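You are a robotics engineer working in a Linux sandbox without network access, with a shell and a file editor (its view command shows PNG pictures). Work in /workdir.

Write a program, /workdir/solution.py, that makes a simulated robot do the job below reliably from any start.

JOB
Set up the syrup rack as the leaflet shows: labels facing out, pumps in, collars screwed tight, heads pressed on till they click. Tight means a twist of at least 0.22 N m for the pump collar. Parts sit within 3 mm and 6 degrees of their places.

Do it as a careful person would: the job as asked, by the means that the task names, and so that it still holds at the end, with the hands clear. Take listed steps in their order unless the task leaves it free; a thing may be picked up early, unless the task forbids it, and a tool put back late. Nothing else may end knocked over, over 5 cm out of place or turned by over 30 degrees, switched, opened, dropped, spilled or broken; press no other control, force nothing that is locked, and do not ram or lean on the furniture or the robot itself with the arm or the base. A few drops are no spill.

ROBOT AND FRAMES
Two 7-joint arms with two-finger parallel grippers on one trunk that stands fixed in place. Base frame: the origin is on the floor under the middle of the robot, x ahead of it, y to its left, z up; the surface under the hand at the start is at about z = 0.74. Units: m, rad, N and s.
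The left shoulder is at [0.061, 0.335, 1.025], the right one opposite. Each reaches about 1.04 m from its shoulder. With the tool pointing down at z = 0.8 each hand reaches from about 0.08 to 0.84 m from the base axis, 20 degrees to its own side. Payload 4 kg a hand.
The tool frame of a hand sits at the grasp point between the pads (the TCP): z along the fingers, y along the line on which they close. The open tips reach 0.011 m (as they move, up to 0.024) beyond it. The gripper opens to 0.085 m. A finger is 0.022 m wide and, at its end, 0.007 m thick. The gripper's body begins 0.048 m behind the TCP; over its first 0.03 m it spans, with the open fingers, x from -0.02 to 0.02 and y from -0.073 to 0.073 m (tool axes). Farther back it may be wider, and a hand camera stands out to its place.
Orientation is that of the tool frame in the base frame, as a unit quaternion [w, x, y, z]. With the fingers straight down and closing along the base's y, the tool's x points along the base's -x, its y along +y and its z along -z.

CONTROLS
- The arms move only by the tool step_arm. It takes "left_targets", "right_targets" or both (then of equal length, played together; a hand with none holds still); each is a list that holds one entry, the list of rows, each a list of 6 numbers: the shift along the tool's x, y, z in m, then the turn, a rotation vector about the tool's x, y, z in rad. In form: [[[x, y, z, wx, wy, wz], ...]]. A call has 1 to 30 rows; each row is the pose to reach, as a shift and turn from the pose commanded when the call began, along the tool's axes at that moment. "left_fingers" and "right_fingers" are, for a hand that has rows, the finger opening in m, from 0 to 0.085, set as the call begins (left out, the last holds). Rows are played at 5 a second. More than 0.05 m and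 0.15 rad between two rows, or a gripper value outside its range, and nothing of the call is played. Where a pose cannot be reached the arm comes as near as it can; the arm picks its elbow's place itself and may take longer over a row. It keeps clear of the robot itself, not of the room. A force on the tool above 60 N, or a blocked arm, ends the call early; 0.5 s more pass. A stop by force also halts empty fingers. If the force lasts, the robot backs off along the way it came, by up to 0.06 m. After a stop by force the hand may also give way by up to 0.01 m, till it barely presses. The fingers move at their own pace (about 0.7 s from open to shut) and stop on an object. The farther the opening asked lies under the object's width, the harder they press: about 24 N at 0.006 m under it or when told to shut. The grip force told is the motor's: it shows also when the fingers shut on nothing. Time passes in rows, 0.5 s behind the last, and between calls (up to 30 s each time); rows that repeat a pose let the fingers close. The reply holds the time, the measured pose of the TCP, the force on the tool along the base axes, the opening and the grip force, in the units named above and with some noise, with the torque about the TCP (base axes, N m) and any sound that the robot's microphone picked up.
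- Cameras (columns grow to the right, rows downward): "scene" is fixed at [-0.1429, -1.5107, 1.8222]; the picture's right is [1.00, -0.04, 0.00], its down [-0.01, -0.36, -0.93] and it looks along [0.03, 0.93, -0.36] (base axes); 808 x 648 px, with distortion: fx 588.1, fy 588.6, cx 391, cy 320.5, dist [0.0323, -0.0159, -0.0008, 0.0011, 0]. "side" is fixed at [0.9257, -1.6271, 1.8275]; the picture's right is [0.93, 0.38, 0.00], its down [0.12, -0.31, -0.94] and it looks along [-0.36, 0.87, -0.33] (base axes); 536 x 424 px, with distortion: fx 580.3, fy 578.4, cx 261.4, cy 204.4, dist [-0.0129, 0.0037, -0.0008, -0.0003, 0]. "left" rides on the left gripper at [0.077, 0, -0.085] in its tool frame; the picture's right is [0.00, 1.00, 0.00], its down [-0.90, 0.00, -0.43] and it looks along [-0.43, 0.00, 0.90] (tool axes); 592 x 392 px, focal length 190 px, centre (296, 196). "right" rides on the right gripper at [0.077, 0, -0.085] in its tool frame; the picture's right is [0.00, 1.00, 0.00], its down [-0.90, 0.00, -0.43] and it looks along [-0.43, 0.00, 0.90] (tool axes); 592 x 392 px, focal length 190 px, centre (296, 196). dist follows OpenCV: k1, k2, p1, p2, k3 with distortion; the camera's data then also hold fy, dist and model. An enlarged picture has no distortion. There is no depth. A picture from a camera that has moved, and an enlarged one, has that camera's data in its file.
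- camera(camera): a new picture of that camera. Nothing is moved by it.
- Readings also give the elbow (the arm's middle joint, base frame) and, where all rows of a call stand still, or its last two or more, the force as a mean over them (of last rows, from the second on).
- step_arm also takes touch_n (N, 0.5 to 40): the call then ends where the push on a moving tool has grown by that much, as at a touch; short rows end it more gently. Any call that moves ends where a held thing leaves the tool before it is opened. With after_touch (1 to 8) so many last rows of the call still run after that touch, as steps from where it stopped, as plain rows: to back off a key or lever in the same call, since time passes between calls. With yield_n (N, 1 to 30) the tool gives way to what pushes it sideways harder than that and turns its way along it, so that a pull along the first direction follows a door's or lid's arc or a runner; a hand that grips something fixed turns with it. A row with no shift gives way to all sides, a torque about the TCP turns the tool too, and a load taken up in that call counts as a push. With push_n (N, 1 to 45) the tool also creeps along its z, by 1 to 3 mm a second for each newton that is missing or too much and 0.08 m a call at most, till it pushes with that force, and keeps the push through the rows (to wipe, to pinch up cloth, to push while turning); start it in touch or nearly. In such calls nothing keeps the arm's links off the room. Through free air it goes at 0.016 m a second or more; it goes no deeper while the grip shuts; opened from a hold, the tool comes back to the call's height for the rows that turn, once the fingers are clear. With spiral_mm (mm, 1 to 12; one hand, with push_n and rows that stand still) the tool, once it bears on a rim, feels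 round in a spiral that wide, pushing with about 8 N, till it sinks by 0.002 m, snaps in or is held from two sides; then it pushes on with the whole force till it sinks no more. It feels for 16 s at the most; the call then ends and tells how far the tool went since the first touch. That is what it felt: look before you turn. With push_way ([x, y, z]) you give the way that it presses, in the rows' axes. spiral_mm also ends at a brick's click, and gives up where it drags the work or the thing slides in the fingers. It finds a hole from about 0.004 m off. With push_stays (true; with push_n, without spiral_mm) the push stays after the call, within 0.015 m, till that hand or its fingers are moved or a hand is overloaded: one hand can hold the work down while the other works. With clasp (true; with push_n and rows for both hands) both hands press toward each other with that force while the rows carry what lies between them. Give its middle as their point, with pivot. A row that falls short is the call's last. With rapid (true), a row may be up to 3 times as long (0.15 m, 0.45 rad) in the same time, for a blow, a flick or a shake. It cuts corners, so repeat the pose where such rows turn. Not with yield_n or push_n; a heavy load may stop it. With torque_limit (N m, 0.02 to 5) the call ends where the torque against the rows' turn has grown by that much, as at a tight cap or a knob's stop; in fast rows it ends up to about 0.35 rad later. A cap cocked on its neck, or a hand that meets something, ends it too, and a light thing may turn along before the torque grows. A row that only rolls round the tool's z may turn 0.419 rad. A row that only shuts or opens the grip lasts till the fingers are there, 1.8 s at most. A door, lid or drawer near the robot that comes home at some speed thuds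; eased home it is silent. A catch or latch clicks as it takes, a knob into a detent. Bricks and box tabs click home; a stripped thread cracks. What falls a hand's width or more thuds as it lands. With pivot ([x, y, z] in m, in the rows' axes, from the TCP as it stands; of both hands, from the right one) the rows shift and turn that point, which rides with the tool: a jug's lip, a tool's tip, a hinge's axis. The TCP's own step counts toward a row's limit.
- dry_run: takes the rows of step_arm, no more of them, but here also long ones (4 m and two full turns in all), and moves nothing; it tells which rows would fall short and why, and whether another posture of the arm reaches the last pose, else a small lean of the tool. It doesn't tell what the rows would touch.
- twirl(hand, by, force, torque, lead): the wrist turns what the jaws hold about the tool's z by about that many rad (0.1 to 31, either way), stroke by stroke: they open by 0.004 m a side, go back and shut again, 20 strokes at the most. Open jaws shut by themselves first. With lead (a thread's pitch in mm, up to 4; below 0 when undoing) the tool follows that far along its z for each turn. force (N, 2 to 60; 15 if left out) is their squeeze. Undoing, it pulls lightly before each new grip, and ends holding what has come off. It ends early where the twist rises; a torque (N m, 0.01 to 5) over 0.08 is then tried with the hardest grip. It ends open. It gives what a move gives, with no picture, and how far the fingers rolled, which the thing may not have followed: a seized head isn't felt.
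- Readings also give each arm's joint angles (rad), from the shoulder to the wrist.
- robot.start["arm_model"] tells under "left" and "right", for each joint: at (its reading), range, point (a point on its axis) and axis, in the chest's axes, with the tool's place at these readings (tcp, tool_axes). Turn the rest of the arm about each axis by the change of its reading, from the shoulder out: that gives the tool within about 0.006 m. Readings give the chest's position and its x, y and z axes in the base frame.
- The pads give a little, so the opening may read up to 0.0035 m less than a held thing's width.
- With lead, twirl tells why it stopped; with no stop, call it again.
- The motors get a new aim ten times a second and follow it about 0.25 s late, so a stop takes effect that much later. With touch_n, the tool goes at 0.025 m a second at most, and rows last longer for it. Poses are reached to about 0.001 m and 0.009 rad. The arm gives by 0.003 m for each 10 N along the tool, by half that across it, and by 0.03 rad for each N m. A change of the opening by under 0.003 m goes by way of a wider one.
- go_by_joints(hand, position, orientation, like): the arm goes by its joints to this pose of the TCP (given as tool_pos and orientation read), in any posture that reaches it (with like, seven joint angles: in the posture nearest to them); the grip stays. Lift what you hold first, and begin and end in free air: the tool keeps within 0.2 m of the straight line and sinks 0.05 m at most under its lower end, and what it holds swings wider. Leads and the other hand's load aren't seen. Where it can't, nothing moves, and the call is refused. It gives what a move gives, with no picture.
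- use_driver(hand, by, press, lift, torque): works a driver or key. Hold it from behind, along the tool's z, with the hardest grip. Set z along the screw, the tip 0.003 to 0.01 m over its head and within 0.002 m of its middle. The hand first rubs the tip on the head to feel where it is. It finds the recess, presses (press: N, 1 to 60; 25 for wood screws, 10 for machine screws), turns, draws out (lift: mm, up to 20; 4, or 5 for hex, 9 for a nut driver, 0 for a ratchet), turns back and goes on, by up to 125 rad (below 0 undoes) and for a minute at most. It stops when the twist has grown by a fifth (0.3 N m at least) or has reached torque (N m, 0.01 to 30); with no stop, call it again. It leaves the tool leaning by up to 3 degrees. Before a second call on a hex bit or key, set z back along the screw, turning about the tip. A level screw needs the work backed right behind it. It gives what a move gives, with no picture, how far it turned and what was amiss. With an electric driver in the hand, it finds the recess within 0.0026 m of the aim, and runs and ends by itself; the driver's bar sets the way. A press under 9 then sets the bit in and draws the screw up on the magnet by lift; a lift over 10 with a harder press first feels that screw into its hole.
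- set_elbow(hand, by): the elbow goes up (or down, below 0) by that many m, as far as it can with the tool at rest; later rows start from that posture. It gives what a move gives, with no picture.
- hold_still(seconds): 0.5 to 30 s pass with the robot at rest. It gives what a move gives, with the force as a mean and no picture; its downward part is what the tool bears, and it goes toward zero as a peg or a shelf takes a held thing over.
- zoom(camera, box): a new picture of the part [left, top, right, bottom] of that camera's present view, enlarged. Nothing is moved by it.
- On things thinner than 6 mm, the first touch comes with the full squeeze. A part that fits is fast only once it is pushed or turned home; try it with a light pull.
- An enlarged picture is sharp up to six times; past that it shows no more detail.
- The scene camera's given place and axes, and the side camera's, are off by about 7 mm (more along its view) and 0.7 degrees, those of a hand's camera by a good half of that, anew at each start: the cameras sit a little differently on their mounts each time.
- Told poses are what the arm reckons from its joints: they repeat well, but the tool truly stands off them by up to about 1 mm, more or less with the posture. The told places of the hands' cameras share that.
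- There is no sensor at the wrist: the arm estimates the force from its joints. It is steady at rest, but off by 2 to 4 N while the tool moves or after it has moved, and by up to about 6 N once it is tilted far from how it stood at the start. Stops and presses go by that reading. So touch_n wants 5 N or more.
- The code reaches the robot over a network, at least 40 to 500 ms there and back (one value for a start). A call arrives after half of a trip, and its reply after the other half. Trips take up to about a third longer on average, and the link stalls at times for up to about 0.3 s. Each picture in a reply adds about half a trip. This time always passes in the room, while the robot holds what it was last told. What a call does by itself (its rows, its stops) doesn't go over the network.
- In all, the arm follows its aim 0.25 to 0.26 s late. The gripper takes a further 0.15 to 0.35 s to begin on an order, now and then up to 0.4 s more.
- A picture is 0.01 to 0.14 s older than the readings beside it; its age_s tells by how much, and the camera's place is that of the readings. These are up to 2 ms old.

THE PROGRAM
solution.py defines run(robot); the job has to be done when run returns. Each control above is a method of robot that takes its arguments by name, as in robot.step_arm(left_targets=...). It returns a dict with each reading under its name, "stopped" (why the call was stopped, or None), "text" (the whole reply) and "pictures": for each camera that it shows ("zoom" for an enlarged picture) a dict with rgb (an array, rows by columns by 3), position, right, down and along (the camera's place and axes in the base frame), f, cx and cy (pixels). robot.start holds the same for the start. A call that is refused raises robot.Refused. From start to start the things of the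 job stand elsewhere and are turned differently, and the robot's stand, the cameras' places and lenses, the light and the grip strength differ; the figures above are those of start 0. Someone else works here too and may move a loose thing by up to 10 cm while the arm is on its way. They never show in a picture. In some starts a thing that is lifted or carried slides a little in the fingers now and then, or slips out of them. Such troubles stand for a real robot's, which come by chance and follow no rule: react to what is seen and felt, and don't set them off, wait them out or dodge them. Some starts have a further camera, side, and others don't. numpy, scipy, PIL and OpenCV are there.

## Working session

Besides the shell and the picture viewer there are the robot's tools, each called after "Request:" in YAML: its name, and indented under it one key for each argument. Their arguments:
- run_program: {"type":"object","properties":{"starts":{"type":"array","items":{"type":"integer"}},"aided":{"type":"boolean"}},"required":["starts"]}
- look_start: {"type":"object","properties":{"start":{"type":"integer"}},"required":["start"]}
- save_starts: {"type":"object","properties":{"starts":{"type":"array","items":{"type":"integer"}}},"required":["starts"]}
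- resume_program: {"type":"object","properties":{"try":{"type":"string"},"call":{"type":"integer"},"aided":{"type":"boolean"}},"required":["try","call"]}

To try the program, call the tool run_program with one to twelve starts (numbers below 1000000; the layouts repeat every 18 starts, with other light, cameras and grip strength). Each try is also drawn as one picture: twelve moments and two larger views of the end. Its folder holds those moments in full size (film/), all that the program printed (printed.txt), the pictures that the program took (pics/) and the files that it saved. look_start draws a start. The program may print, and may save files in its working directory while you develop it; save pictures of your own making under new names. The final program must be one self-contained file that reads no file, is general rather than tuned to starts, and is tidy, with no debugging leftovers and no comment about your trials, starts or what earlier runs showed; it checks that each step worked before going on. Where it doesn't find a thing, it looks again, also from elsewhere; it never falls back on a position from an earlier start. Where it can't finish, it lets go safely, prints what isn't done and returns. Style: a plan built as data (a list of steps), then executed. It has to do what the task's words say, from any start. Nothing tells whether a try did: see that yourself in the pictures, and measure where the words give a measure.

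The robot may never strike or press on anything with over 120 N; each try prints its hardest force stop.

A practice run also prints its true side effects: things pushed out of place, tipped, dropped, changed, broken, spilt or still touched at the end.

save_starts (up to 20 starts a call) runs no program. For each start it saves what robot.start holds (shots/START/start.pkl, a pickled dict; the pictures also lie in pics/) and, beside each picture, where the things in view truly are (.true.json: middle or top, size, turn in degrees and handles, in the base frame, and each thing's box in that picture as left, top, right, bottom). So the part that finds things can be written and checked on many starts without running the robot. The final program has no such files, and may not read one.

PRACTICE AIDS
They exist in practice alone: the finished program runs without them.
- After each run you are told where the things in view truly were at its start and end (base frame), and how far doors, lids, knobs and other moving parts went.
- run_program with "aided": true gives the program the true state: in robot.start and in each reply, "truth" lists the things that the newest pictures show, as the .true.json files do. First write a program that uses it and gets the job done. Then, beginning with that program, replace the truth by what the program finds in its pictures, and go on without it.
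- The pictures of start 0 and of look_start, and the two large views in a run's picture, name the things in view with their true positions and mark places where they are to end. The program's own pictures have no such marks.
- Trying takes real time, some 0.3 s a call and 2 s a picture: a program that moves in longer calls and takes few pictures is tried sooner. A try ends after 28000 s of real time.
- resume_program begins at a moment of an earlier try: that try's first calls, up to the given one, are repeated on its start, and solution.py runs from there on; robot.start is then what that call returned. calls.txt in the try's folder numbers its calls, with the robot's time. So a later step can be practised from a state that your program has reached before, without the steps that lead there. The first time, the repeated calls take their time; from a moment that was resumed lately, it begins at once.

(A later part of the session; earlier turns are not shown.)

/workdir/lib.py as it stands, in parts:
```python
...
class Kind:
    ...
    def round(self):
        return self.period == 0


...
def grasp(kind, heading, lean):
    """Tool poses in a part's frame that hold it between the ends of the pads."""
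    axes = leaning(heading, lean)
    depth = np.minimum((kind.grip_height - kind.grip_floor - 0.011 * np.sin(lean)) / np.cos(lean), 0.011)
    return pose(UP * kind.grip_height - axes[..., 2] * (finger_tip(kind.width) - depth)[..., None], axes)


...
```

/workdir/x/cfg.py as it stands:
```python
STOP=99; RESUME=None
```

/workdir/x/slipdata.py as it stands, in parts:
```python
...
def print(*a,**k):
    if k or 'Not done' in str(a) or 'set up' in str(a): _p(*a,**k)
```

```bash
cd /workdir && cat src/80_job.py; cat build.sh dbg.sh; ls x; cat x/slipdata.py; cat x/log*.py 2>/dev/null
```

```text
# ---------------------------------------------------------------------------- the job

FLAVOURS = ("caramel", "banana", "cherry", "mint")      # as the leaflet shows them, from the left
THREAD_PITCH, THREAD_TURNS, TIGHT = 0.003, 2.05, 0.22
SNAP_TRAVEL = 0.005


@dataclass(frozen=True)
class Step:
    """One part to be brought to its seat: an offset in the rack, or in the part of that pocket it goes onto."""
    part: str
    pocket: int
    onto: str
    offset: tuple
    flavour: str = None
    finish: str = None

    def __str__(self):
        return f"{self.part} of the {FLAVOURS[self.pocket]} syrup"


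PLAN = [
    *(Step("bottle", i, "rack", (0, y, POCKET_FLOOR), FLAVOURS[i]) for i, y in enumerate(POCKET_YS)),
    *(Step("stem", i, "bottle", (0, 0, NECK_TOP)) for i in range(PART_COUNT)),
    *(Step("collar", i, "stem", (0, 0, -0.0065), finish="screw_tight") for i in range(PART_COUNT)),
    *(Step("head", i, "stem", (0, 0, STEM_TOP - 0.005), finish="press_home") for i in range(PART_COUNT)),
    *(Step("tag", i, "rack", (SLOT_X, y, SLOT_FLOOR), FLAVOURS[i]) for i, y in enumerate(POCKET_YS)),
]


class Fitter(Handler):
    """Carries out the steps of the plan."""

    def base(self, step):
        return self.scene.fixtures.get("rack") if step.onto == "rack" else self.scene.seated.get((step.onto, step.pocket))

    def seat(self, step):
        return pose(apply(self.base(step).frame, step.offset), self.scene.fixtures["rack"].frame[:3, :3])

    def carry_out(self, step):
        """Tells whether the step got done."""
        key, finished = (step.part, step.pocket), False
        for _ in range(8 if self.base(step) else 0):
            try:
                if key not in self.scene.seated:
                    leg, finished = self.choose_leg(step), False
                    self.take(leg)
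                    if not leg.final:
                        self.set_down(leg.target)
                        continue
                    self.insert(step, leg)
                if step.finish and not finished:
                    getattr(self, step.finish)(leg.arm, leg.part)
                finished = True
                self.confirm(step, leg.arm, leg.part)
                return True
            except Setback as setback:
                print(f"{step}: {setback}")
                self.recover()
        return False

    def choose_leg(self, step):
        kind, scene = KINDS[step.part], self.scene
        near, scene.last_seen = scene.last_seen, None
        if near is not None and scene.loose(kind, step.flavour):
            scene.take_in(self.look_down_on(near[:2] - [0.09, 0]))
        if not self.search(lambda: scene.loose(kind, step.flavour), near):
            raise Setback(f"no {kind.name} is to be seen")
        parts, seat = scene.loose(kind, step.flavour), self.seat(step)
        if kind.shape is BOTTLE:
            self.find_label(parts[0])
        for worst_posture in (1.0, 0.1):
            for arm in self.rig.arms:
                if posture_cost(arm.joints) > worst_posture:
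                    self.untangle(arm)
            legs = [direct_leg(self.rig.arms, part, seat, scene.obstacles(part)) for part in parts]
            if not any(leg and leg.cost < 9 for leg in legs) and kind.shape is not STEM:
                legs += [staging_leg(self.rig.arms, part, [seat], scene.bare_spots(part), scene.obstacles(part))
                         for part in parts]
            if any(legs):
                return min(filter(None, legs), key=lambda leg: leg.cost + (0 if leg.final else 5))
        raise Setback(f"no hand can get at the {kind.name}")

    def insert(self, step, leg):
        """Sights the seat with the part in hand, and lowers the part onto it."""
        arm, part, kind, base = leg.arm, leg.part, leg.part.kind, self.base(step)
        spin = inverse(self.seat(step)) @ leg.target
        above = UP * (kind.depth + ABOVE_SEAT)
        for attempt in range(3):
            goal = self.seat(step) @ spin @ inverse(self.load.held)
            back = -unit(goal[:3, 0] * [1, 1, 0]) * (kind.standoff + 0.01 * attempt)
            self.travel(arm, shifted(goal, above + back))
            mouth = apply(base.frame, [*step.offset[:2], base.shape.corners[:, 2].max()])
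            span, spread = (0.13, ON_TABLE * [1, 1, 1, 1, 1, 0.2]) if base.shape is RACK else (0.035, ON_TABLE * 0.7)
            if not (self.measure_load() and self.remeasure(arm, base, mouth, span, spread)):
                continue
            goal = self.seat(step) @ spin @ inverse(self.load.held)
            if arm.tool[2, 3] < goal[2, 3] + kind.depth + 0.004:
                arm.go(shifted(goal, above + back), speed=0.4)
            stop = arm.settle(shifted(goal, UP * (kind.depth + 0.004)))
            self.check_load()
            unless_stopped(stop)
            if self.lower(goal):
                part.frame = self.seat(step) @ spin
                self.scene.seated[step.part, step.pocket], self.load = part, None
                return
            arm.go(shifted(goal, above), speed=0.4)
        raise Setback(f"the {kind.name} does not go in")

    def confirm(self, step, arm, part):
        """Lets go and sees that the part sits in its place."""
        kind, expected = part.kind, part.frame
        self.let_go(arm, opening(kind), 0.06 if kind.shape is COLLAR else HOVER)
        there = self.remeasure(arm, part, apply(expected, UP * kind.grip_height), 0.05, ON_TABLE * 0.7)
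        off = inverse(expected) @ part.frame
        if not there or length(off[:3, 3]) > 0.003 or abs(yaw_of(off)) > np.radians(5):
            raise Setback(f"the {kind.name} does not sit in its place")

    def screw_tight(self, arm, collar):
        """Turns a collar down stroke by stroke, swinging the leaning hand about its axis, until it holds the twist."""
        kind, things = collar.kind, self.scene.obstacles(collar)
        seat, lean = pose(collar.position), np.pi - tilt_of(arm.aim)
        low, high = HEADINGS[list(sweep(access(arm, kind, seat, grasp(kind, HEADINGS, lean), things, 0.01)))]
        loose, turned = kind.width + 0.009, 0.0

        def swing(to, row, screwing=False):
            begin = np.arctan2(arm.aim[1, 0], arm.aim[0, 0])
            headings = np.linspace(begin, to, int(abs(to - begin) / row) + 2)[1:]
            turns = np.minimum((turned + screwing * (begin - headings)) / (2 * np.pi), THREAD_TURNS)
            return list(shifted(seat @ grasp(kind, headings, lean), -UP * THREAD_PITCH * turns[:, None])), begin - to

        def reach_back(to):
            arm.set_fingers(loose)
            unless_stopped(arm.play(swing(to, 2.8 * ROW_TURN)[0], rapid=True))

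        def twist_along(headings):
            readings = []
            for heading in headings:
                rows = swing(heading, ROW_TURN)[0]
                unless_stopped(arm.play(rows + rows[-1:] * 3))
                readings.append((arm.reading("torque")[2], arm.gap))
            return np.transpose(readings)

        def twist_held():
            """The twist at which the pads slide over the ribs, against the same swing with open fingers."""
            headings = (low + high) / 2 + np.radians(np.arange(20, -21, -4.5))
            reach_back(headings[0] + 0.1)
            idle = np.interp(range(len(headings)), range(0, len(headings), 3), twist_along(headings[::3])[0])
            unless_stopped(arm.play(swing(headings[0], ROW_TURN)[0]))
            arm.set_fingers(0.0)
            twists, gaps = twist_along(headings[1:])
            return np.convolve(twists - idle[1:], [0.5, 0.5], "valid").max() if np.ptp(gaps) > 0.0005 else 0.0

        if arm.gap > kind.width + 0.003:
            self.travel(arm, shifted(swing(high, np.pi)[0][-1], UP * 0.06), loose)
            unless_stopped(arm.go(shifted(arm.aim, -UP * 0.06), speed=0.3, touch_n=12))
            arm.set_fingers(0.0)
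        while turned < 2 * np.pi * (THREAD_TURNS + 1.5):
            gap = arm.gap
            rows, stroke = swing(low, ROW_TURN, screwing=True)
            if stroke > 0:
                unless_stopped(arm.play(rows))
                turned += stroke
            slid = abs(arm.gap - gap) > 0.0003 and turned > 2 * np.pi
            if (slid or turned > 2 * np.pi * THREAD_TURNS) and twist_held() >= TIGHT:
                collar.frame = shifted(collar.frame, -UP * THREAD_PITCH * THREAD_TURNS)
                return
            reach_back(high)
            arm.set_fingers(0.0)
        raise Setback("the collar does not come tight")

    def push_down(self, arm, force):
        """Presses down with that force; tells whether something clicked."""
        self.rig.sounds.clear()
        arm.play([arm.aim] * 8, push_n=force, push_way=(-arm.aim[2, :3]).tolist())
        return any(word in sound for sound in self.rig.sounds for word in ("snap", "click"))

    def press_home(self, arm, head):
        """Presses a head on till it clicks: first in the grip, then with the shut fingers on its top."""
        clicked = any("snap" in sound for sound in self.rig.sounds[-2:])
        if not clicked and abs(arm.gap - head.kind.width) < 0.003:
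            clicked = self.push_down(arm, 21)
        if not clicked:
            axes = arm.aim[:3, :3]
            self.let_go(arm, opening(head.kind))
            arm.set_fingers(0.0)
            on_top = pose(apply(head.frame, UP * 0.024) - axes @ [-0.011, 0, finger_tip(0.0)], axes)
            unless_stopped(arm.settle(shifted(on_top, UP * 0.006)))
            arm.go(shifted(arm.aim, -UP * 0.014), speed=0.1, touch_n=8)
            clicked = self.push_down(arm, 26) or self.push_down(arm, 36)
            clicked = clicked or arm.tool[2, 3] < on_top[2, 3] - 0.7 * SNAP_TRAVEL
            arm.go(shifted(on_top, UP * 0.008), speed=0.4)
        if not clicked:
            raise Setback("the head does not click")
        head.frame = shifted(head.frame, -UP * SNAP_TRAVEL)


def run(robot):
    fitter = Fitter(robot)
    fitter.get_bearings()
    undone = [step for step in PLAN if not fitter.carry_out(step)]
    for arm in fitter.rig.arms:
        with suppress(Setback):
            fitter.park(arm)
    print("Not done: " + ", ".join(map(str, undone)) if undone else "The rack is set up.")
#!/bin/bash
cd /workdir; cat src/*.py "$@" > solution.py; cat src/*.py > lib.py
python3 lint.py solution.py
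#!/bin/bash
# dbg.sh STOP [resume state file] [extra files]
cd /workdir; echo "STOP=${1:-99}; RESUME=$([ -n "$2" ] && echo "'/workdir/$2'" || echo None)" > x/cfg.py
shift; shift; ./build.sh x/cfg.py x/dbg.py x/state.py x/spyrun.py "$@"
cfg.py
dbg.py
e1.py
e2.py
e3.py
e4.py
e5.py
e6.py
slipdata.py
spyrun.py
state.py
_lose=Handler.lose; _choose=Fitter.choose_leg; _gaveup=set()
def lose2(f,part,why="is not where it was seen"):
    if 'slipped' in why:
        f.scene.forget(part); spy=f.rig.robot
        for d in([-.12,.0],[-.22,.1]):
            with suppress(Setback):
                a=f.look_down_on(np.maximum(part.position[:2]+d,[.33,-1])); a.look()
                for y in(20,130):
                    for x in(90,280): spy.zoom(camera=a.name,box=[x,y,x+222,y+147])
        spy.note('FALLEN',[(t['name'],t['centre'],t['yaw'],t['tilt']) for t in spy.truth if part.kind.name in t['name']])
    _lose(f,part,why)
def choose2(f,step):
    if step in _gaveup: raise KeyError
    try: return _choose(f,step)
    except Setback as e:
        if str(e).startswith('no ') and 'way' not in str(e): _gaveup.add(step)
        raise
_carry=Fitter.carry_out
def carry2(f,step):
    try: return _carry(f,step)
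    except KeyError: return False
Handler.lose=lose2; Fitter.choose_leg=choose2; Fitter.carry_out=carry2
_p=print
def print(*a,**k):
    if k or 'Not done' in str(a) or 'set up' in str(a): _p(*a,**k)
```

```bash
cd /workdir && cat x/dbg.py x/state.py x/spyrun.py; cat show.py sh2.py ed.py lg.sh summ.py; cat fake.py; nproc; df -h . | tail -1
```

```text
import pickle,time
np.set_printoptions(precision=4,suppress=True,linewidth=160)
class Spy:
    """logs every call and saves every picture"""
    def __init__(s,robot): s.r=robot; s.start=robot.start; s.Refused=robot.Refused; s.n=0; s.rig=None; s.truth=robot.start.get('truth'); s.f=open('log.txt','w'); s.t0=time.time()
    def note(s,*a): print('   ',*a,file=s.f,flush=True)
    def __getattr__(s,name):
        def call(**k):
            r=getattr(s.r,name)(**k); s.n+=1
            if r.get('truth'): s.truth=r['truth']
            if name in('camera','zoom'):
                p=list(r['pictures'].values())[0]; a=[a for a in s.rig.arms if a.name==k['camera']] if s.rig else None
                if a: pickle.dump((p,a[0].mount,a[0].gap,r.get('truth'),a[0].gains),open('p%03d.pkl'%s.n,'wb'))
                print(s.n,name,k['camera'],round(p['f']/189.6,1),file=s.f,flush=True)
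            elif 'clock' in r:
                hs=[h for h in('left','right') if h+'_targets' in k or k.get('hand')==h] or ['left','right']
                o={a:(len(b[0]) if 'targets' in a else np.round(b,4).tolist() if not isinstance(b,(str,bool)) else b) for a,b in k.items()}
                ex=[l for l in r['text'].split('\n') if not l.startswith(('left_','right_','chest','clock')) and 'joints allow' not in l]
                print(s.n,'t=%.1f/%d/%d'%(r['clock'],time.time()-s.t0,time.process_time()),name[:4],' '.join(f'{a.replace("left_","L").replace("right_","R").replace("targets","")}={b}' for a,b in o.items()),'|',*[f"{r[h+'_tool_pos']} F{r[h+'_ft_force']} T{r[h+'_torque']} g{r[h+'_finger_gap']}/{r[h+'_grasp_force']} q{np.round(r[h+'_joint angles'],1).tolist()}".replace(', ',',') for h in hs],*[e.replace('the force on the tool changed by as much as was asked; the commanded pose now lies on the row\'s line, as far along as the tool got','TOUCH') for e in ex],file=s.f,flush=True)
            return r
        return call
def T(x,y,z,az,t): return pose([x,y,z],leaning(np.radians(az),np.radians(t)))
def d6(a,b): return np.r_[(a-b)[:3,3]*1e3,np.degrees(turn_of(a[:3,:3]@b[:3,:3].T))].round(2)
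import pickle,io,copy
def _table():
    t={k:v for k,v in globals().items() if isinstance(v,(Shape,type))}; t.update({'K_'+k:v for k,v in KINDS.items()}); return t
def dump_state(f,path,calls=0):
    names={id(v):k for k,v in _table().items()}
    class P(pickle.Pickler):
        def persistent_id(s,o): return names.get(id(o))
    sc=copy.copy(f.scene); sc.overviews=[]
    for v in f.scene.overviews:
        v=copy.copy(v); v.__dict__.pop('slopes',None); v.rgb=v.rgb.round().astype(np.uint8); sc.overviews.append(v)
    P(open(path,'wb')).dump(dict(scene=sc,arms=[(a.mount,a.aim,a.joints) for a in f.rig.arms],calls=calls,gains=[a.gains for a in f.rig.arms],pictures={k:f.rig.robot.start['pictures'][k] for k in('left','right')}))
def load_state(path):
    t=_table()
    class U(pickle.Unpickler):
        def persistent_load(s,k): return t[k]
    d=U(open(path,'rb')).load()
    for v in d['scene'].overviews: v.rgb=v.rgb.astype(np.float32)
    fresh=Scene(); fresh.__dict__.update(d['scene'].__dict__); d['scene']=fresh
    return d
def nm(t): return (t.flavour[:3]+'.' if t.flavour else '')+next((k.lower() for k,v in _table().items() if v is t.shape),'?')
def at(f): return '(%.4f %.4f %.4f y%.0f t%.1f)'%(*f[:3,3],np.degrees(yaw_of(f)),np.degrees(tilt_of(f)))
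def leg_text(l):
    if not l: return 'None'
    h=lambda t:np.degrees(np.arctan2(t[1,0],t[0,0]))
    return '%s %s cost %.1f lean %.0f take %.0f put %.0f %s'%(nm(l.part),l.arm.name[0],l.cost,180-np.degrees(tilt_of(l.hold)),h(l.part.frame@l.hold),h(l.target@l.hold),'' if l.final else 'STAGE '+at(l.target))
_run=run
def run(robot):
    spy=Spy(robot); N=spy.note; st=load_state(RESUME) if RESUME else None
    if st: spy.n=st['calls']; spy.start=dict(spy.start,pictures=st['pictures'])
    def hook(cls,name,fn):
        old=getattr(cls,name); setattr(cls,name,lambda *a,**k:fn(old,*a,**k))
    def bearings(old,f):
        spy.rig=f.rig
        if st:
            f.scene=st['scene']
            for a,(m,aim,_) in zip(f.rig.arms,st['arms']): a.mount,a.aim=m,aim
            for a,g in zip(f.rig.arms,st.get('gains',[])): a.gains=g
        else: old(f)
        N('SCENE',*[nm(t)+at(t.frame)+(str(t.label_votes) if t.label_votes is not None else '') for t in f.scene.screens()])
    def carry(old,f,step):
        i=PLAN.index(step)
        if st and i<int(RESUME[-6:-4]) and not hasattr(f,'_going'): return True
        f._going=True
        dump_state(f,'s%02d.pkl'%i,spy.n); N('STEP',i,step,'call',spy.n)
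        if i>=STOP: raise KeyboardInterrupt
        return old(f,step)
    def take(old,f,leg): N('LEG',leg_text(leg)); return old(f,leg)
    def setback(old,s,*a): N('SETBACK',*a); return old(s,*a)
    def logged(old,*a,**k):
        del fits[:]; r=old(*a,**k); N(old.__name__,r,*fits[-3:]); return r
    fits=[]; _fit=fit
    def fit2(shape,guess,*a,**k):
        r=_fit(shape,guess,*a,**k); fits.append('%s %.2f %s'%(nm(Thing(shape,guess)),r[1],d6(r[0],guess).round(1).tolist())); return r
    globals()['fit']=fit2
    hook(Handler,'get_bearings',bearings); hook(Fitter,'carry_out',carry); hook(Handler,'take',take); hook(Setback,'__init__',setback)
    for c,n in((Handler,'remeasure'),(Handler,'measure_load'),(Scene,'find_fixture'),(Scene,'read_label')): hook(c,n,logged)
    try: _run(spy)
    except KeyboardInterrupt: pass
import sys,pickle,cv2,numpy as np
def load(f):
    from lib import View
    import lib,os,re
    d=pickle.load(open(f,'rb'))
    if len(d)>4: g=d[4]
    elif re.search(r'01[567]_start',f):
        D=os.path.dirname(f); h=next(l.split()[2] for l in open(D+'/log.txt') if l.startswith('%d '%int(f[len(D)+2:-4])))
        if (D,h) not in _G: _G[D,h]=lib.grey_gains(View(*pickle.load(open(D+('/p003.pkl' if h=='left' else '/p004.pkl'),'rb'))[:3]))
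        g=_G[D,h]
    else: g=1
    v=View(*d[:3],g); v.truth=d[3] if len(d)>3 else None; return v
_G={}
def grid(ims,cols,out='v/a.png',sc=1):
    ims=[cv2.resize(np.ascontiguousarray(i).astype(np.uint8),None,fx=sc,fy=sc,interpolation=cv2.INTER_AREA if sc<1 else cv2.INTER_CUBIC) for i in ims]
    H=max(i.shape[0] for i in ims);W=max(i.shape[1] for i in ims); R=(len(ims)+cols-1)//cols
    M=np.zeros((R*H,cols*W,3),np.uint8)
    for k,i in enumerate(ims): M[k//cols*H:k//cols*H+i.shape[0],k%cols*W:k%cols*W+i.shape[1]]=i[...,::-1]
    cv2.imwrite(out,M)
if __name__=='__main__':
    d=sys.argv[1]; ims=[]
    for n in sys.argv[4:]:
        im=pickle.load(open(f'{d}/{n}.pkl','rb'))[0]['rgb'].copy(); cv2.putText(im,n,(3,14),0,0.5,(255,255,0),1); ims.append(im)
    grid(ims,int(sys.argv[2]),sc=float(sys.argv[3]))
def rect(v,o,ex,ey,xr,yr,res,step,label=2):
    xs=np.arange(xr[0],xr[1],res);ys=np.arange(yr[1],yr[0],-res)
    P=np.array(o)+(xs[None,:,None]*np.array(ex)+ys[:,None,None]*np.array(ey))/1000
    from lib import sample
    im=sample(v.rgb,v.project(P),cv2.INTER_CUBIC).clip(0,255).astype(np.uint8); ov=im.copy()
    for k in range(int(np.ceil(xr[0]/step)),int(xr[1]/step)+1):
        u=int(round((k*step-xr[0])/res)); cv2.line(ov,(u,0),(u,9999),(0,255,255),1)
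    for k in range(int(np.ceil(yr[0]/step)),int(yr[1]/step)+1):
        u=int(round((yr[1]-k*step)/res)); cv2.line(ov,(0,u),(9999,u),(0,255,255),1)
    im=cv2.addWeighted(im,.72,ov,.28,0)
    for k in range(int(np.ceil(xr[0]/step)),int(xr[1]/step)+1):
        if k%label==0: cv2.putText(im,str(k*step),(int((k*step-xr[0])/res)+1,10),0,.35,(255,0,0),1)
    for k in range(int(np.ceil(yr[0]/step)),int(yr[1]/step)+1):
        if k%label==0: cv2.putText(im,str(k*step),(0,int((yr[1]-k*step)/res)-1),0,.35,(255,0,0),1)
    return im
def vert(v,xy,xr,zr,res,step):
    d=np.r_[np.array(xy)-v.eye[:2],0]; d/=np.linalg.norm(d)
    return rect(v,[*xy,.74],[d[1],-d[0],0],[0,0,1],xr,zr,res,step)
def tri(vs,us):
    A=0;b=0
    for v,u in zip(vs,us):
        d=v.ray(u);d/=np.linalg.norm(d);M=np.eye(3)-np.outer(d,d);A=A+M;b=b+M@v.eye
    return np.linalg.solve(A,b)
def over(v,items,screens=(),im=None,sc=1):
    from lib import outline,apply
    if im is None: im=cv2.resize(v.rgb.clip(0,255).astype(np.uint8),None,fx=sc,fy=sc,interpolation=cv2.INTER_CUBIC)
    for sh,fr in items:
        P,_=outline(sh,fr,v,screens)
        for u in v.project(apply(fr,P)): cv2.circle(im,tuple(int(round(((k+.5)*sc-.5)*8)) for k in u),7,(0,255,255),-1,cv2.LINE_AA,3)
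    return im
def dimfit(make,x0,frame,views,spread,reach=.003,it=5,span=.0012):
    """fits dims x (mm) of shape make(x) together with the pose"""
    import lib as l
    from scipy.spatial import cKDTree
    x=np.array(x0,float)
    frame,m=l.fit(make(x),frame,views,spread,reach=reach)
    for _ in range(it):
        J=[];M=[];W=[];G=[]
        sh=make(x); shs=[]
        for e in np.eye(len(x)):
            s=make(x+.15*e); s.spacing=1e-5; shs.append(s)
        for v in views:
            P,N=l.outline(sh,frame,v)
            if len(P)<5: continue
            size=np.linalg.norm(l.apply(frame,sh.middle)-v.eye)/v.focal; u=v.project(l.apply(frame,P)); sp=max(span,2*size); off=np.linspace(-sp,sp,31)
            mi,h=l.peaks(l.edge_strength(v,u,N,off/size),off,np.exp(-.5*(off/sp)**2)); j=[]
            b=l.pose(frame[:3,3])
            for e in np.eye(6): j.append(((v.project(l.apply(b@l.mounted(e*1e-5)@l.inverse(b)@frame,P))-u)*N).sum(1)*size/1e-5)
            for s in shs:
                Q,_=l.outline(s,frame,v); d,k=cKDTree(Q).query(P); j.append(np.clip(((v.project(l.apply(frame,Q[k]))-u)*N).sum(1)*size/.15e-3,-2,2)*(d<.002))
            J.append(np.array(j).T);M.append(mi);W.append(h*(h>.25));G.append(np.full(len(h),.0002+.5*size))
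        st=l.robust_step(np.vstack(J),np.hstack(M),np.hstack(W),0,np.r_[np.maximum(spread,1e-6),[.001]*len(x)],np.hstack(G))
        frame=b@l.mounted(st[:6])@l.inverse(b)@frame; x+=st[6:]*1e3
    print('dims',x.round(2),'pos',frame[:3,3].round(4),'yaw',np.degrees(l.yaw_of(frame)).round(2),'match',round(m,2),round(l.fit(make(x),frame,views,spread)[1],2))
    return make(x),frame
import sys,pickle,cv2,show
ims=[]
for a in sys.argv[3:]:
    if ':' in a: d,a=a.split(':'); r,s=d.split('_')
    im=pickle.load(open(f'runs/{int(r):03d}_start{s}/p{int(a):03d}.pkl','rb'))[0]['rgb'].copy(); cv2.putText(im,s+':'+a,(3,20),0,0.7,(255,255,0),2); ims.append(im)
show.grid(ims,int(sys.argv[1]),sc=float(sys.argv[2]))
def sub(f,a,b,n=1):
    f=f if '/' in f or f.endswith('.py') else __import__('glob').glob(f'/workdir/src/{f}*.py')[0]
    s=open(f).read(); assert s.count(a)>=1,(f,a); assert n!=1 or s.count(a)==1,('many',f,a); open(f,'w').write(s.replace(a,b))
#!/bin/bash
# lg.sh run from to : log between two patterns, short
sed -n "/$2/,/$3/p" runs/$1/log.txt | sed -E 's/ T\[[^]]*\]//g; s/ q\[[^]]*\]//g; s/t=([0-9]+)\.[0-9]\/[0-9]+\/[0-9]+ step/t\1/; s/stopped in row ([0-9]+) \([a-z]+ hand\):/@\1/; s/, /,/g; s/-0\.0([],])/0\1/g; s/0\.0([],])/0\1/g' | grep -v " zoom \| camera " | cut -c1-${4:-200}
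import sys,re
for d in sys.argv[1:]:
    out=[];step='';prev=''
    for l in open(d+'/log.txt'):
        if l[0]!=' ': n=l.split()[0]
        if l.startswith('    STEP'): step=l.split()[1]
        if 'SETBACK' in l:
            m=re.sub(r'the |stopped in row \d+ ','',l.strip()[8:])[:44].replace('is not where it was seen','gone').replace('slipped out of fingers','SLIP').replace('does not sit in its place','unseated').replace('does not go in','noin')
            if out and out[-1][0]==step and out[-1][2]==m: out[-1][3]+=1
            else: out.append([step,n,m,1])
    print(d.split('/')[-1],'; '.join(f"s{a}@{b} {c}"+(f' x{k}' if k>1 else '') for a,b,c,k in out))
"""fake.py [-v] state.pkl ... : runs the plan on a kinematic robot with perfect perception"""
import sys,time,os
os.environ['OMP_NUM_THREADS']=os.environ['OPENBLAS_NUM_THREADS']='1'
exec(compile(open('lib.py').read(),'lib.py','exec')); exec(open('x/state.py').read())
V='-v' in sys.argv
class Fake:
    class Refused(Exception): pass
    def __init__(s): s.start=pickle.load(open('shots/0/start.pkl','rb')); s.r=dict(s.start); s.t=0; s.n=0; s.turn={}; s.grip={}
    def put(s,a,q):
        T=a.chain(q[None])[0][0]; s.r[a.name+'_joint angles']=q; s.r[a.name+'_tool_pos']=T[:3,3]; s.r[a.name+'_orientation']=np.roll(Rotation.from_matrix(T[:3,:3]).as_quat(),1); return T
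    def go_by_joints(s,hand,position,orientation,like):
        a=s.arms[hand]; g=pose(position,Rotation.from_quat(np.roll(orientation,-1)).as_matrix()); q=np.array(like,float)
        tr,ok=a.follow(q,a.path([a.chain(q[None])[0][0],g],.5)[None]); s.cmd[hand]=s.put(a,tr[0,-1]); s.t+=5; log('J'+hand[0]); return dict(s.r)
    def hold_still(s,seconds): s.t+=seconds; return dict(s.r)
    def step_arm(s,**k):
        s.n+=1; s.r['heard']='snap' if 'push_n' in k else ''; s.r['stopped']=None
        for h,a in s.arms.items():
            if h+'_targets' not in k: continue
            rows=np.array(k[h+'_targets'][0]); P=s.cmd[h]@pose(rows[:,:3],turn(rows[:,3:])); Q=np.r_[[s.cmd[h]],P]; D=inverse(Q[:-1])@Q[1:]; m=3 if k.get('rapid') else 1
            assert len(rows)<=30 and length(D[:,:3,3]).max()<.05*m and length(turn_of(D[:,:3,:3])).max()<.15*m,(length(D[:,:3,3]),length(turn_of(D[:,:3,:3])))
            s.t+=max(len(rows)*.2,length(D[:,:3,3]).sum()/.025*('touch_n' in k))+.9
            if h+'_fingers' in k:
                g=k[h+'_fingers']; s.t+=.6*(len(rows)==1); near=[p for p in s.f.scene.parts if length(apply(p.frame,UP*p.kind.grip_height)-s.cmd[h][:3,3])<.025 and g<p.kind.width]
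                s.grip[h]=near[0] if near else None; s.grip[h]=max(near,key=lambda p:p.kind.width) if near else None; s.r[h+'_finger_gap']=s.grip[h].kind.width if near else g
            p=s.grip.get(h); s.r[h+'_torque']=[0,0,0]
            if p and p.shape is COLLAR and p in s.f.scene.seated.values():
                s.turn[p]=s.turn.get(p,0)-turn_of(Q[1:,:3,:3]@np.swapaxes(Q[:-1,:3,:3],1,2))[:,2].sum()
                if s.turn[p]>12.9: s.r[h+'_torque']=[0,0,.4]; s.r[h+'_finger_gap']=.0374+.0005*np.sin(12*s.turn[p])
            tr,ok=a.follow(np.array(s.r[h+'_joint angles']),P[None])
            if not ok[0]: log('NOTKEPT',at(P[-1]),tr[0,-1].round(1))
            room=clearance(P,gripper_balls(s.r[h+'_finger_gap']),s.f.scene.obstacles(p)).min()
            if room<0: log('ROOM%.1f'%(room*1e3))
            s.put(a,tr[0,-1]); s.cmd[h]=P[-1]
        return dict(s.r)
out=[]
def log(*a):
    out.append(' '.join(map(str,a)))
def hook(cls,name,fn):
    old=getattr(cls,name); setattr(cls,name,lambda *a,**k:fn(old,*a,**k))
def read_label(old,sc,arm,b):
    eye=apply(arm.tool,CAMERA[:3,3]); b.true=getattr(b,'true',yaw_of(b.frame))
    for k in range(4):
        side=b.frame@upright(0,0,0,k*np.pi/2)
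        if label_slant(side,eye)>.22: b.label_votes[k]+=1 if k==0 else -1
    return True
def lower(old,f,goal,*a,**k): f.load.arm.go(goal,speed=.15,touch_n=8); return True
def take(old,f,leg):
    if V or leg.cost>8 or not leg.final: log(leg_text(leg))
    return old(f,leg)
hook(Scene,'take_in',lambda *a:None); hook(Scene,'read_label',read_label); hook(Handler,'remeasure',lambda *a,**k:True); hook(Handler,'measure_load',lambda *a,**k:True)
hook(Handler,'lower',lower); hook(Handler,'take',take); hook(Setback,'__init__',lambda old,s,*a:(log('SETBACK',*a),old(s,*a))[1]); looks_bare=lambda *a:True
exec(open('x/fakemore.py').read()) if os.path.exists('x/fakemore.py') else 0
def setup(f,path):
    st=load_state(path); r=f.rig.robot; f.scene=st['scene']; r.f=f; r.arms={a.name:a for a in f.rig.arms}; r.cmd={}
    for a,(m,aim,q) in zip(f.rig.arms,st['arms']): a.aim=r.cmd[a.name]=r.put(a,q)
    f.rig.reply=dict(r.r); return f
_print=print
if __name__=='__main__':
  print=lambda *a:log(*a) if 'Not done' in str(a) else 0
  for path in [a for a in sys.argv[1:] if a[0]!='-']:
    r=Fake(); del out[:]; t=time.process_time(); Handler.get_bearings=lambda f:setup(f,path); run(r)
    _print('==',path,'t=%d calls=%d cpu=%d'%(r.t,r.n,time.process_time()-t)); seen=[]
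    for o in out:
        if o not in seen: _print('  ',o,'x%d'%out.count(o) if out.count(o)>1 else ''); seen.append(o)
2
/dev/vda        252G  6.9G   75G   9% /
```

```bash
cd /workdir && python3 summ.py runs/016_start* runs/017_start* | cut -c1-420; for d in 016_start1 017_start6 017_start13 017_start14 017_start16; do echo == $d; grep -B2 -A0 "left the tool" runs/$d/log.txt | grep -v "zoom\|measure_load" | sed -E 's/ T\[[^]]*\]//g; s/ q\[[^]]*\]//g; s/ F\[[^]]*\]//g; s/t=([0-9]+)\.[0-9]\/[0-9]+\/[0-9]+ step/t\1/' | cut -c1-130; grep FALLEN runs/$d/log.txt | cut -c1-300; done
```

```text
016_start1 s12@411 head SLIP; s14@452 no hand can get at head x8; s15@460 no hand can get at head x8; s19@519 tag SLIP; s19@552 no tag is to be seen x7
016_start2 s19@587 tag unseated x2
016_start8 s5@171 stem unseated x2; s6@192 stem unseated; s7@211 stem unseated x3
017_start10 s1@112 bottle noin x2
017_start11 s4@145 stem noin x2; s5@246 stem noin x3
017_start12 s8@217 collar gone; s11@595 collar does not come tight; s11@601 (right hand): held thing left tool; commande; s11@636 collar unseated; s15@733 head unseated
017_start13 s0@88 bottle noin; s0@99 bottle gone; s0@123 no free way for left hand; s0@123 bottle SLIP; s0@166 bottle noin; s0@175 bottle gone; s0@215 bottle noin; s0@226 bottle gone x2; s1@284 bottle noin; s1@291 something is under bottle; s1@333 bottle noin; s2@377 bottle gone x8; s3@513 left hand out of reach, approached as far as; s3@523 something is under bottle; s11@656 collar SLIP
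017_start14 s3@96 bottle gone; s3@119 bottle SLIP; s3@148 no bottle is to be seen; s5@195 stem noin; s5@203 something is under stem x3; s12@423 (left hand): force on tool passed its limit ; s12@425 head gone; s13@445 head gone; s18@529 tag unseated; s19@544 (right hand): arm was blocked (hand on somet; s19@556 tag was not gripped; s19@588 no tag is to be seen
017_start15 s0@102 bottle noin; s0@111 bottle gone; s0@150 bottle noin; s5@260 stem unseated x8; s17@706 tag noin
017_start16 s1@81 bottle noin; s1@89 something is under bottle x3; s1@141 bottle noin; s5@260 stem noin; s5@268 something is under stem x3; s5@315 stem noin; s5@321 something is under stem x3; s6@378 no stem is to be seen; s7@404 no stem is to be seen; s12@551 head SLIP
017_start3 s5@172 stem unseated x6; s6@206 stem unseated x2; s15@532 no hand can get at head
017_start4 s0@56 bottle SLIP; s0@95 no bottle is to be seen; s3@149 left hand out of reach, approached as far as; s3@158 something is under bottle; s3@166 bottle gone x7; s5@299 stem noin; s5@307 something is under stem x3; s5@352 stem noin; s5@360 something is under stem x3; s5@408 stem noin; s5@414 something is under stem; s5@451 stem noin; s6@505 stem noin; s6@513 something is under stem x3; s6@559 no stem is to b
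017_start5 s@59 no free way for left hand; s4@171 stem noin; s4@177 something is under stem x3; s4@225 stem noin; s4@232 something is under stem x3; s4@281 stem noin; s4@289 something is under stem x3; s5@362 no free way for left hand; s5@372 no stem is to be seen; s6@391 no free way for left hand; s6@401 no stem is to be seen; s7@414 no free way for left hand; s7@426 no stem is to be seen; s18@561 tag SLIP; s18@574 
017_start6 s1@69 bottle SLIP; s1@91 no free way for left hand; s1@98 no bottle is to be seen; s4@195 stem noin x2; s4@244 something is under stem x3; s4@294 stem noin x4; s4@451 stem SLIP; s4@486 stem noin; s6@498 stem was not gripped; s6@533 stem noin; s6@540 something is under stem x3; s6@575 no free way for left hand; s6@584 no stem is to be seen; s7@597 no free way for left hand; s7@609 no stem is to be seen; s19
017_start7 s1@109 bottle noin; s1@117 something is under bottle x3; s1@177 bottle noin; s1@190 bottle gone; s1@233 bottle noin; s1@244 bottle gone; s1@288 bottle noin; s1@299 bottle gone; s1@344 bottle noin; s7@450 stem unseated x6
== 016_start1
411 t776 L=18 | [0.6526,0.1616,0.8752] g0.0/20.0 stopped in row 10 (left hand): the held thing left the tool; the commanded pose i
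--
519 t941 R=8 | [0.6668,-0.0843,0.824] g0.0/22.3 stopped in row 8 (right hand): the held thing left the tool; the commanded pose is
== 017_start6
57 t63 L=17 | [0.7123,0.3664,1.0414] g0.0/32.1 stopped in row 8 (left hand): the held thing left the tool; the commanded pose is n
--
436 t671 touch_n=8 L=19 | [0.7507,0.2854,0.9236] g0.0121/45.0 stopped in row 19 (left hand): TOUCH
437 t672 touch_n=8 L=2 | [0.7504,0.2854,0.9236] g0.0121/45.2 stopped in row 2 (left hand): TOUCH
438 t674 L=7 | [0.7497,0.2862,1.0248] g0.0/36.0 stopped in row 7 (left hand): the held thing left the tool; the commanded pose is 
--
662 t998 R=10 | [0.6594,0.0255,0.8455] g0.0/36.4 stopped in row 9 (right hand): the held thing left the tool; the commanded pose i
    FALLEN [('caramel bottle', [0.758, 0.285, 0.813], -90.0, 0), ('banana bottle', [0.729, 0.549, 0.765], 6.0, 90), ('cherry bottle', [0.423, 0.257, 0.806], 88.0, 0), ('mint bottle', [0.821, 0.52, 0.806], 110.0, 0)]
    FALLEN [('pump stem', [0.757, 0.284, 0.841], -69.0, 0), ('pump stem', [0.66, -0.175, 0.83], -90.0, 0), ('pump stem', [0.73, -0.116, 0.83], -88.0, 0), ('pump stem', [0.73, -0.175, 0.83], -90.0, 0)]
    FALLEN [('caramel tag', [0.698, 0.285, 0.781], -90.0, 0), ('banana tag', [0.698, 0.195, 0.781], -90.0, 0), ('cherry tag', [0.698, 0.105, 0.781], -90.0, 0), ('mint tag', [0.58, 0.194, 0.759], -90.0, 0)]
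== 017_start13
116 t126 L=30 | [0.5423,0.3007,1.0402] g0.0/21.0 heard: thud stopped in row 9 (left hand): the held thing left the tool; the comma
--
641 t791 touch_n=12 R=3 | [0.6176,0.149,0.7684] g0.0512/0.1
642 t792 R=1 Rfingers=0.0 | [0.6177,0.1489,0.7685] g0.038/25.7
643 t794 R=3 | [0.6175,0.1488,0.7993] g0.0/21.1 stopped in row 3 (right hand): the held thing left the tool; the commanded pose is
    FALLEN [('caramel bottle', [0.521, 0.329, 0.806], 69.0, 0), ('banana bottle', [0.709, 0.329, 0.806], 70.0, 0), ('cherry bottle', [0.522, 0.433, 0.806], 154.0, 0), ('mint bottle', [0.611, 0.234, 0.806], 81.0, 0)]
    FALLEN [('pump collar', [0.619, 0.056, 0.749], 167.0, 0), ('pump collar', [0.758, 0.045, 0.875], -58.0, 0)]
== 017_start14
    FALLEN [('caramel bottle', [0.758, 0.186, 0.813], -90.0, 0), ('banana bottle', [0.758, 0.095, 0.813], -91.0, 0), ('cherry bottle', [0.759, 0.005, 0.813], -90.0, 0), ('mint bottle', [0.64, 0.032, 0.765], 92.0, 90)]
== 017_start16
538 t936 L=12 | [0.6768,0.0432,0.9083] g0.0/22.8 stopped in row 9 (left hand): the held thing left the tool; the commanded pose is
    FALLEN [('pump head', [0.592, 0.217, 0.752], 11.0, 0), ('pump head', [0.464, -0.165, 0.752], 20.0, 0)]
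```

```bash
cd /workdir
./lg.sh 017_start12 "STEP 8" "^225 " 170 | head -24; grep -n "SCENE" runs/017_start12/log.txt | tr ' ' '\n' | grep -A2 collar | tr '\n' ' '; ./lg.sh 017_start12 "STEP 11" "STEP 12" 170 | head -24
```

```text
    STEP 8 collar of the caramel syrup call 215
    LEG collar l cost 4.0 lean 32 take -10 put -10 
216 t364 L=9 Lfingers=0.0515 | [0.5467,-0.1306,0.8023] F[-0.4,-2.5,-2.4] g0.0516/0.0
    remeasure False collar 0.22 [4.9,1.1,0,0,0,0] collar 0.23 [0.2,-0.1,0,0,0,0]
    SETBACK the collar is not where it was seen
218 t370 L=19 | [0.3603,0.5707,1.0999] F[0,-1.3,-1.3] g0.0516/0.0
219 t373 R=11 Rfingers=0.085 | [0.4674,-0.1327,1.0789] F[1.0,0.7,-2.3] g0.0852/0.0
    LEG collar l cost 4.3 lean 32 take -20 put -10 
222 t378 R=11 | [0.3596,-0.5702,1.1011] F[0,1.3,-0.5] g0.0852/0.2
223 t383 L=19 Lfingers=0.0515 | [0.5216,-0.1586,0.8013] F[-0.1,-1.6,-1.8] g0.0516/0.1
    remeasure True collar 0.98 [0.1,2.3,0,0,0,0]
225 t385 touch_n=12 L=3 | [0.5208,-0.1553,0.7687] F[-0.8,-1.9,-1.1] g0.0516/0.1
collar(0.5553 -0.1323 0.7400 -- collar(0.4282 0.2873 0.7400 -- collar(0.4235 0.1052 0.7400 -- collar(0.3298 0.2329 0.7400     STEP 11 collar of the mint syrup call 402
    LEG collar r cost 5.1 lean 27 take 40 put 20 
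403 t780 R=14 Rfingers=0.0515 | [0.3273,0.2312,0.8015] F[2.3,1.3,-3.2] g0.0512/0.1
    remeasure True collar 0.97 [1.3,-0.6,0,0,0,0]
405 t783 touch_n=12 R=3 | [0.3258,0.2273,0.768] F[-0.8,-0.3,-1.3] g0.0512/0.1
406 t786 R=1 Rfingers=0.0 | [0.3259,0.2273,0.7685] F[-0.4,-0.2,-1.2] g0.0376/37.6
407 t787 R=3 | [0.3262,0.2273,0.7982] F[-0.6,-3.6,-1.6] g0.0376/38.2
    measure_load True collar 0.94 [0.7,-0.2,0.4,-0.5,0,0]
409 t792 R=15 | [0.6666,-0.0976,0.9582] F[0.2,-1.6,-2.7] g0.0376/38.1
    measure_load True collar 0.94 [0.2,0.1,-0.1,0.4,-0.5,0]
    remeasure True stem 0.70 [-4.3,-1.8,0,0,0,0] stem 0.73 [0.7,0.4,0,0,0,0]
412 t794 R=3 | [0.6954,-0.0872,0.9555] F[1.5,-0.8,-1.2] g0.0376/37.9
413 t796 R=2 | [0.6965,-0.0875,0.955] F[1.1,-1.4,-1.2] g0.0376/37.9
414 t799 touch_n=8 R=9 | [0.6971,-0.0874,0.9072] F[1.1,0,-1.9] g0.0376/37.9 @9 TOUCH
415 t800 touch_n=8 R=2 | [0.6985,-0.0872,0.9015] F[2.8,-0.3,4.2] g0.0376/37.6
416 t803 R=9 | [0.6994,-0.0775,0.9006] F[6.6,1.8,2.5] g0.0376/37.4
417 t805 R=1 Rfingers=0.0465 | [0.6996,-0.0778,0.9005] F[1.8,0.5,-1.5] g0.0464/0.1
418 t809 rapid=True R=6 | [0.7007,-0.0925,0.8971] F[0.9,0.2,0.5] g0.0464/1.0
419 t810 R=1 Rfingers=0.0 | [0.7009,-0.0935,0.8979] F[3.2,0.1,2.6] g0.038/37.4
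420 t815 R=17 | [0.6987,-0.0779,0.897] F[4.0,3.2,-1.9] g0.0376/37.8
421 t817 R=1 Rfingers=0.0465 | [0.699,-0.0782,0.897] F[0.5,-0.6,-1.5] g0.0464/0.1
422 t821 rapid=True R=6 | [0.7006,-0.0924,0.8979] F[3.1,-0.5,-0.9] g0.0468/0.7
423 t822 R=1 Rfingers=0.0 | [0.7009,-0.0928,0.8977] F[4.1,1.1,0.9] g0.038/38.2
424 t826 R=17 | [0.6995,-0.0785,0.897] F[4.2,0.4,-2.5] g0.038/38.1
```

```bash
cd /workdir && grep -h "remeasure True" runs/01[67]_start*/log.txt | python3 -c "
import sys,re,collections,numpy as np
D=collections.defaultdict(list)
for l in sys.stdin:
    m=re.findall(r'(\w+) ([\d.]+) \[([^]]*)\]',l); v=sum(np.array(eval(x[2])) for x in m); D[m[0][0]].append([np.hypot(*v[:2]),abs(v[5])])
for k,v in D.items(): v=np.array(v); print(k,len(v),np.percentile(v[:,0],[50,90,100]).round(1),np.percentile(v[:,1],[50,90,100]).round(1))
"; ./lg.sh 017_start12 "STEP 3" "STEP 4" 170 | grep "LEG\|measure"; ./lg.sh 017_start12 "STEP 7" "STEP 8" 170 | grep "LEG\|measure";  sed -n '/^424 /,/^602 /p' runs/017_start12/log.txt | grep "R=17\|R=4 " | sed -E 's/t=[^|]*\|//; s/ q\[.*//; s/, /,/g' | sed -n '1,42p' | cut -c1-90 | paste - - ; python3 sh2.py 3 0.6 17_12:217 220 411
```

```text
bottle 263 [0.5 1.5 6.5] [0.4 1.4 6.2]
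rack 176 [0.5 1.8 3.3] [0.  0.2 0.4]
stem 202 [1.1 2.2 4.4] [0. 0. 0.]
collar 90 [1.3 2.5 4.8] [0. 0. 0.]
head 88 [0.8 1.8 6. ] [0.3 2.2 4.7]
tag 117 [1.  2.2 8.5] [0.1 0.4 0.8]
    LEG min.bottle l cost 1.4 lean 30 take -51 put 10 
    remeasure True bottle 0.94 [0.4,-0.4,0,0,0,1.3]
    measure_load True bottle 0.97 [-0.3,-0.3,-0.1,0.1,0.1,-0.1]
    measure_load True bottle 0.97 [-0.5,0.4,-0.3,0.2,0.2,0.1]
    remeasure True rack 0.88 [-0.1,0.8,0,0,0,0.1]
    remeasure True bottle 0.92 [0.6,-0.1,0,0,0,-0.1]
    LEG stem l cost 0.6 lean 42 take -40 put -40 
    remeasure True stem 0.95 [-0.3,1.0,0,0,0,0]
    measure_load True stem 0.91 [0.2,0.2,0.9,-0.2,0,0]
    measure_load True stem 0.59 [2.4,0.2,-0.7,0.5,-1.0,0] stem 0.70 [3.7,-1.0,-12.7,0.3,-3.0,0] stem 0.68 [0.8,-1.2,-1.7,-1.0,-1.1,0]
    remeasure True bottle 0.98 [-0.2,0.3,0,0,0,0]
    measure_load True stem 0.76 [1.7,-1.0,-1.6,0.2,0,0] stem 0.77 [0.9,-1.6,-4.4,-0.1,0.8,0] stem 0.85 [-0.3,-0.9,-0.9,-1.1,0.1,0]
    remeasure True bottle 0.98 [0,0.1,0,0,0,0.5]
    measure_load True stem 0.88 [1.5,-1.8,-2.0,-0.9,-0.1,0]
    remeasure True bottle 0.90 [-0.2,0.1,0,0,0,0.2]
    remeasure True stem 0.52 [-3.8,1.8,0,0,0,0] stem 0.87 [2.7,-1.6,0,0,0,0]
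424  [0.6995,-0.0785,0.897] F[4.2,0.4,-2.5] T[0.51,-0.14,-0.08] g0.038/38.1	428  [0.6991,-0.0785,0.8968] F[5.6,-0.2,-0.4] T[0.67,-0.09,0.16] g0.0368/36.7
431  [0.6967,-0.0892,0.8961] F[0.9,-0.1,-0.3] T[0.04,0.19,0.08] g0.0468/0.0	437  [0.6966,-0.0889,0.8967] F[1.5,-1.7,1.0] T[0.11,0.14,0.05] g0.0376/37.7
438  [0.6963,-0.0881,0.8966] F[2.1,-1.7,0.6] T[0.17,0.06,0.26] g0.0376/38.0	439  [0.6959,-0.0877,0.8965] F[1.6,-1.9,2.7] T[0.33,0.09,0.19] g0.0376/38.1
440  [0.6956,-0.0865,0.8963] F[1.3,-0.8,0.8] T[0.34,-0.03,0.24] g0.0376/37.8	441  [0.6955,-0.0858,0.8964] F[1.5,-0.8,3.0] T[0.34,0.11,0.15] g0.0376/37.9
442  [0.6951,-0.0851,0.8965] F[1.4,-0.1,1.7] T[0.29,0.01,0.01] g0.0376/37.9	443  [0.6951,-0.0842,0.8964] F[-1.2,-0.2,1.9] T[0.24,-0.23,0.2] g0.0376/37.7
444  [0.6951,-0.0842,0.8962] F[0.5,0.4,-0.3] T[0.63,-0.08,0.16] g0.0376/37.8	445  [0.6961,-0.0836,0.8961] F[-0.4,2.0,2.8] T[0.34,-0.12,0.07] g0.0376/37.9
447  [0.7016,-0.0923,0.895] F[-0.7,2.0,-0.6] T[-0.18,-0.11,-0.09] g0.0464/0.4	449  [0.6998,-0.0789,0.8953] F[4.2,0.9,2.5] T[0.51,-0.23,0.04] g0.0376/37.0
452  [0.6967,-0.0888,0.8947] F[3.0,-0.7,-1.2] T[0.09,0.36,0.23] g0.0468/0.1	458  [0.6971,-0.089,0.8955] F[1.3,-2.1,2.3] T[0.14,0.09,0.11] g0.038/37.5
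459  [0.6965,-0.0884,0.8954] F[2.2,-0.7,2.3] T[0.11,0.26,0.21] g0.038/37.2	460  [0.696,-0.0872,0.8954] F[2.6,-1.1,2.1] T[0.15,0.23,0.2] g0.038/38.2
461  [0.6958,-0.0861,0.8954] F[2.0,0.4,0.4] T[0.21,0.04,0.05] g0.038/37.4	462  [0.6956,-0.086,0.8953] F[2.2,-0.3,-0.2] T[0.14,0.06,0.0] g0.038/37.8
463  [0.6956,-0.0854,0.8951] F[0.4,0.1,-1.7] T[0.34,-0.33,0.09] g0.038/37.7	464  [0.6953,-0.0846,0.895] F[0.5,0.5,2.5] T[0.35,0.01,0.13] g0.038/37.8
465  [0.6954,-0.0832,0.895] F[-0.8,1.5,0.1] T[0.49,-0.39,-0.02] g0.038/37.3	466  [0.6955,-0.0831,0.8949] F[2.2,2.0,1.6] T[0.44,0.09,0.06] g0.038/37.5
468  [0.7012,-0.0926,0.8941] F[0.5,0.4,-0.6] T[-0.09,0.06,0.1] g0.0468/0.9	470  [0.699,-0.0775,0.8946] F[3.9,2.8,-1.4] T[-0.07,0.18,0.75] g0.0368/38.1
473  [0.6969,-0.0891,0.8934] F[1.2,-0.1,-2.6] T[0.31,-0.02,0.02] g0.0468/0.1	479  [0.6976,-0.0894,0.8939] F[3.1,-1.6,-0.1] T[0.28,0.16,0.68] g0.038/37.5
480  [0.6966,-0.0888,0.8941] F[3.5,-1.3,-0.4] T[0.09,0.04,0.45] g0.038/37.3	481  [0.6962,-0.088,0.8943] F[4.0,-2.5,-0.6] T[0.03,0.18,0.42] g0.0376/37.6
482  [0.6964,-0.0868,0.894] F[3.7,-1.8,0.1] T[0.02,0.15,0.5] g0.0376/38.2	483  [0.6957,-0.0862,0.8939] F[2.6,-0.2,-1.7] T[-0.09,-0.09,0.32] g0.0376/37.4
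484  [0.696,-0.0858,0.8938] F[4.9,-0.8,-2.0] T[-0.19,0.14,0.63] g0.0376/38.1	485  [0.6955,-0.0852,0.8936] F[2.3,-3.9,0.0] T[0.22,-0.12,0.66] g0.0376/37.8
486  [0.6955,-0.0843,0.8936] F[2.5,0.0,-0.8] T[-0.22,0.02,0.41] g0.038/37.6	487  [0.6951,-0.0833,0.8933] F[-0.5,0.6,-2.0] T[0.02,-0.02,0.25] g0.038/37.7
489  [0.7014,-0.0922,0.894] F[0.8,-0.3,0.2] T[-0.13,-0.02,0.02] g0.0468/0.8	491  [0.6978,-0.0748,0.8964] F[0.3,5.2,0.3] T[-0.14,-0.01,0.16] g0.0352/38.0
494  [0.6969,-0.0899,0.893] F[0.7,-0.7,-0.2] T[0.14,0.15,0.16] g0.0468/0.2	500  [0.6977,-0.0902,0.8945] F[2.7,-3.3,0.2] T[0.21,-0.12,0.61] g0.038/38.3
501  [0.6971,-0.0892,0.8944] F[2.6,-1.2,1.1] T[0.13,-0.15,0.5] g0.038/37.5	502  [0.6965,-0.0885,0.8941] F[3.4,-3.3,0.7] T[0.27,-0.15,0.57] g0.0376/37.4
```

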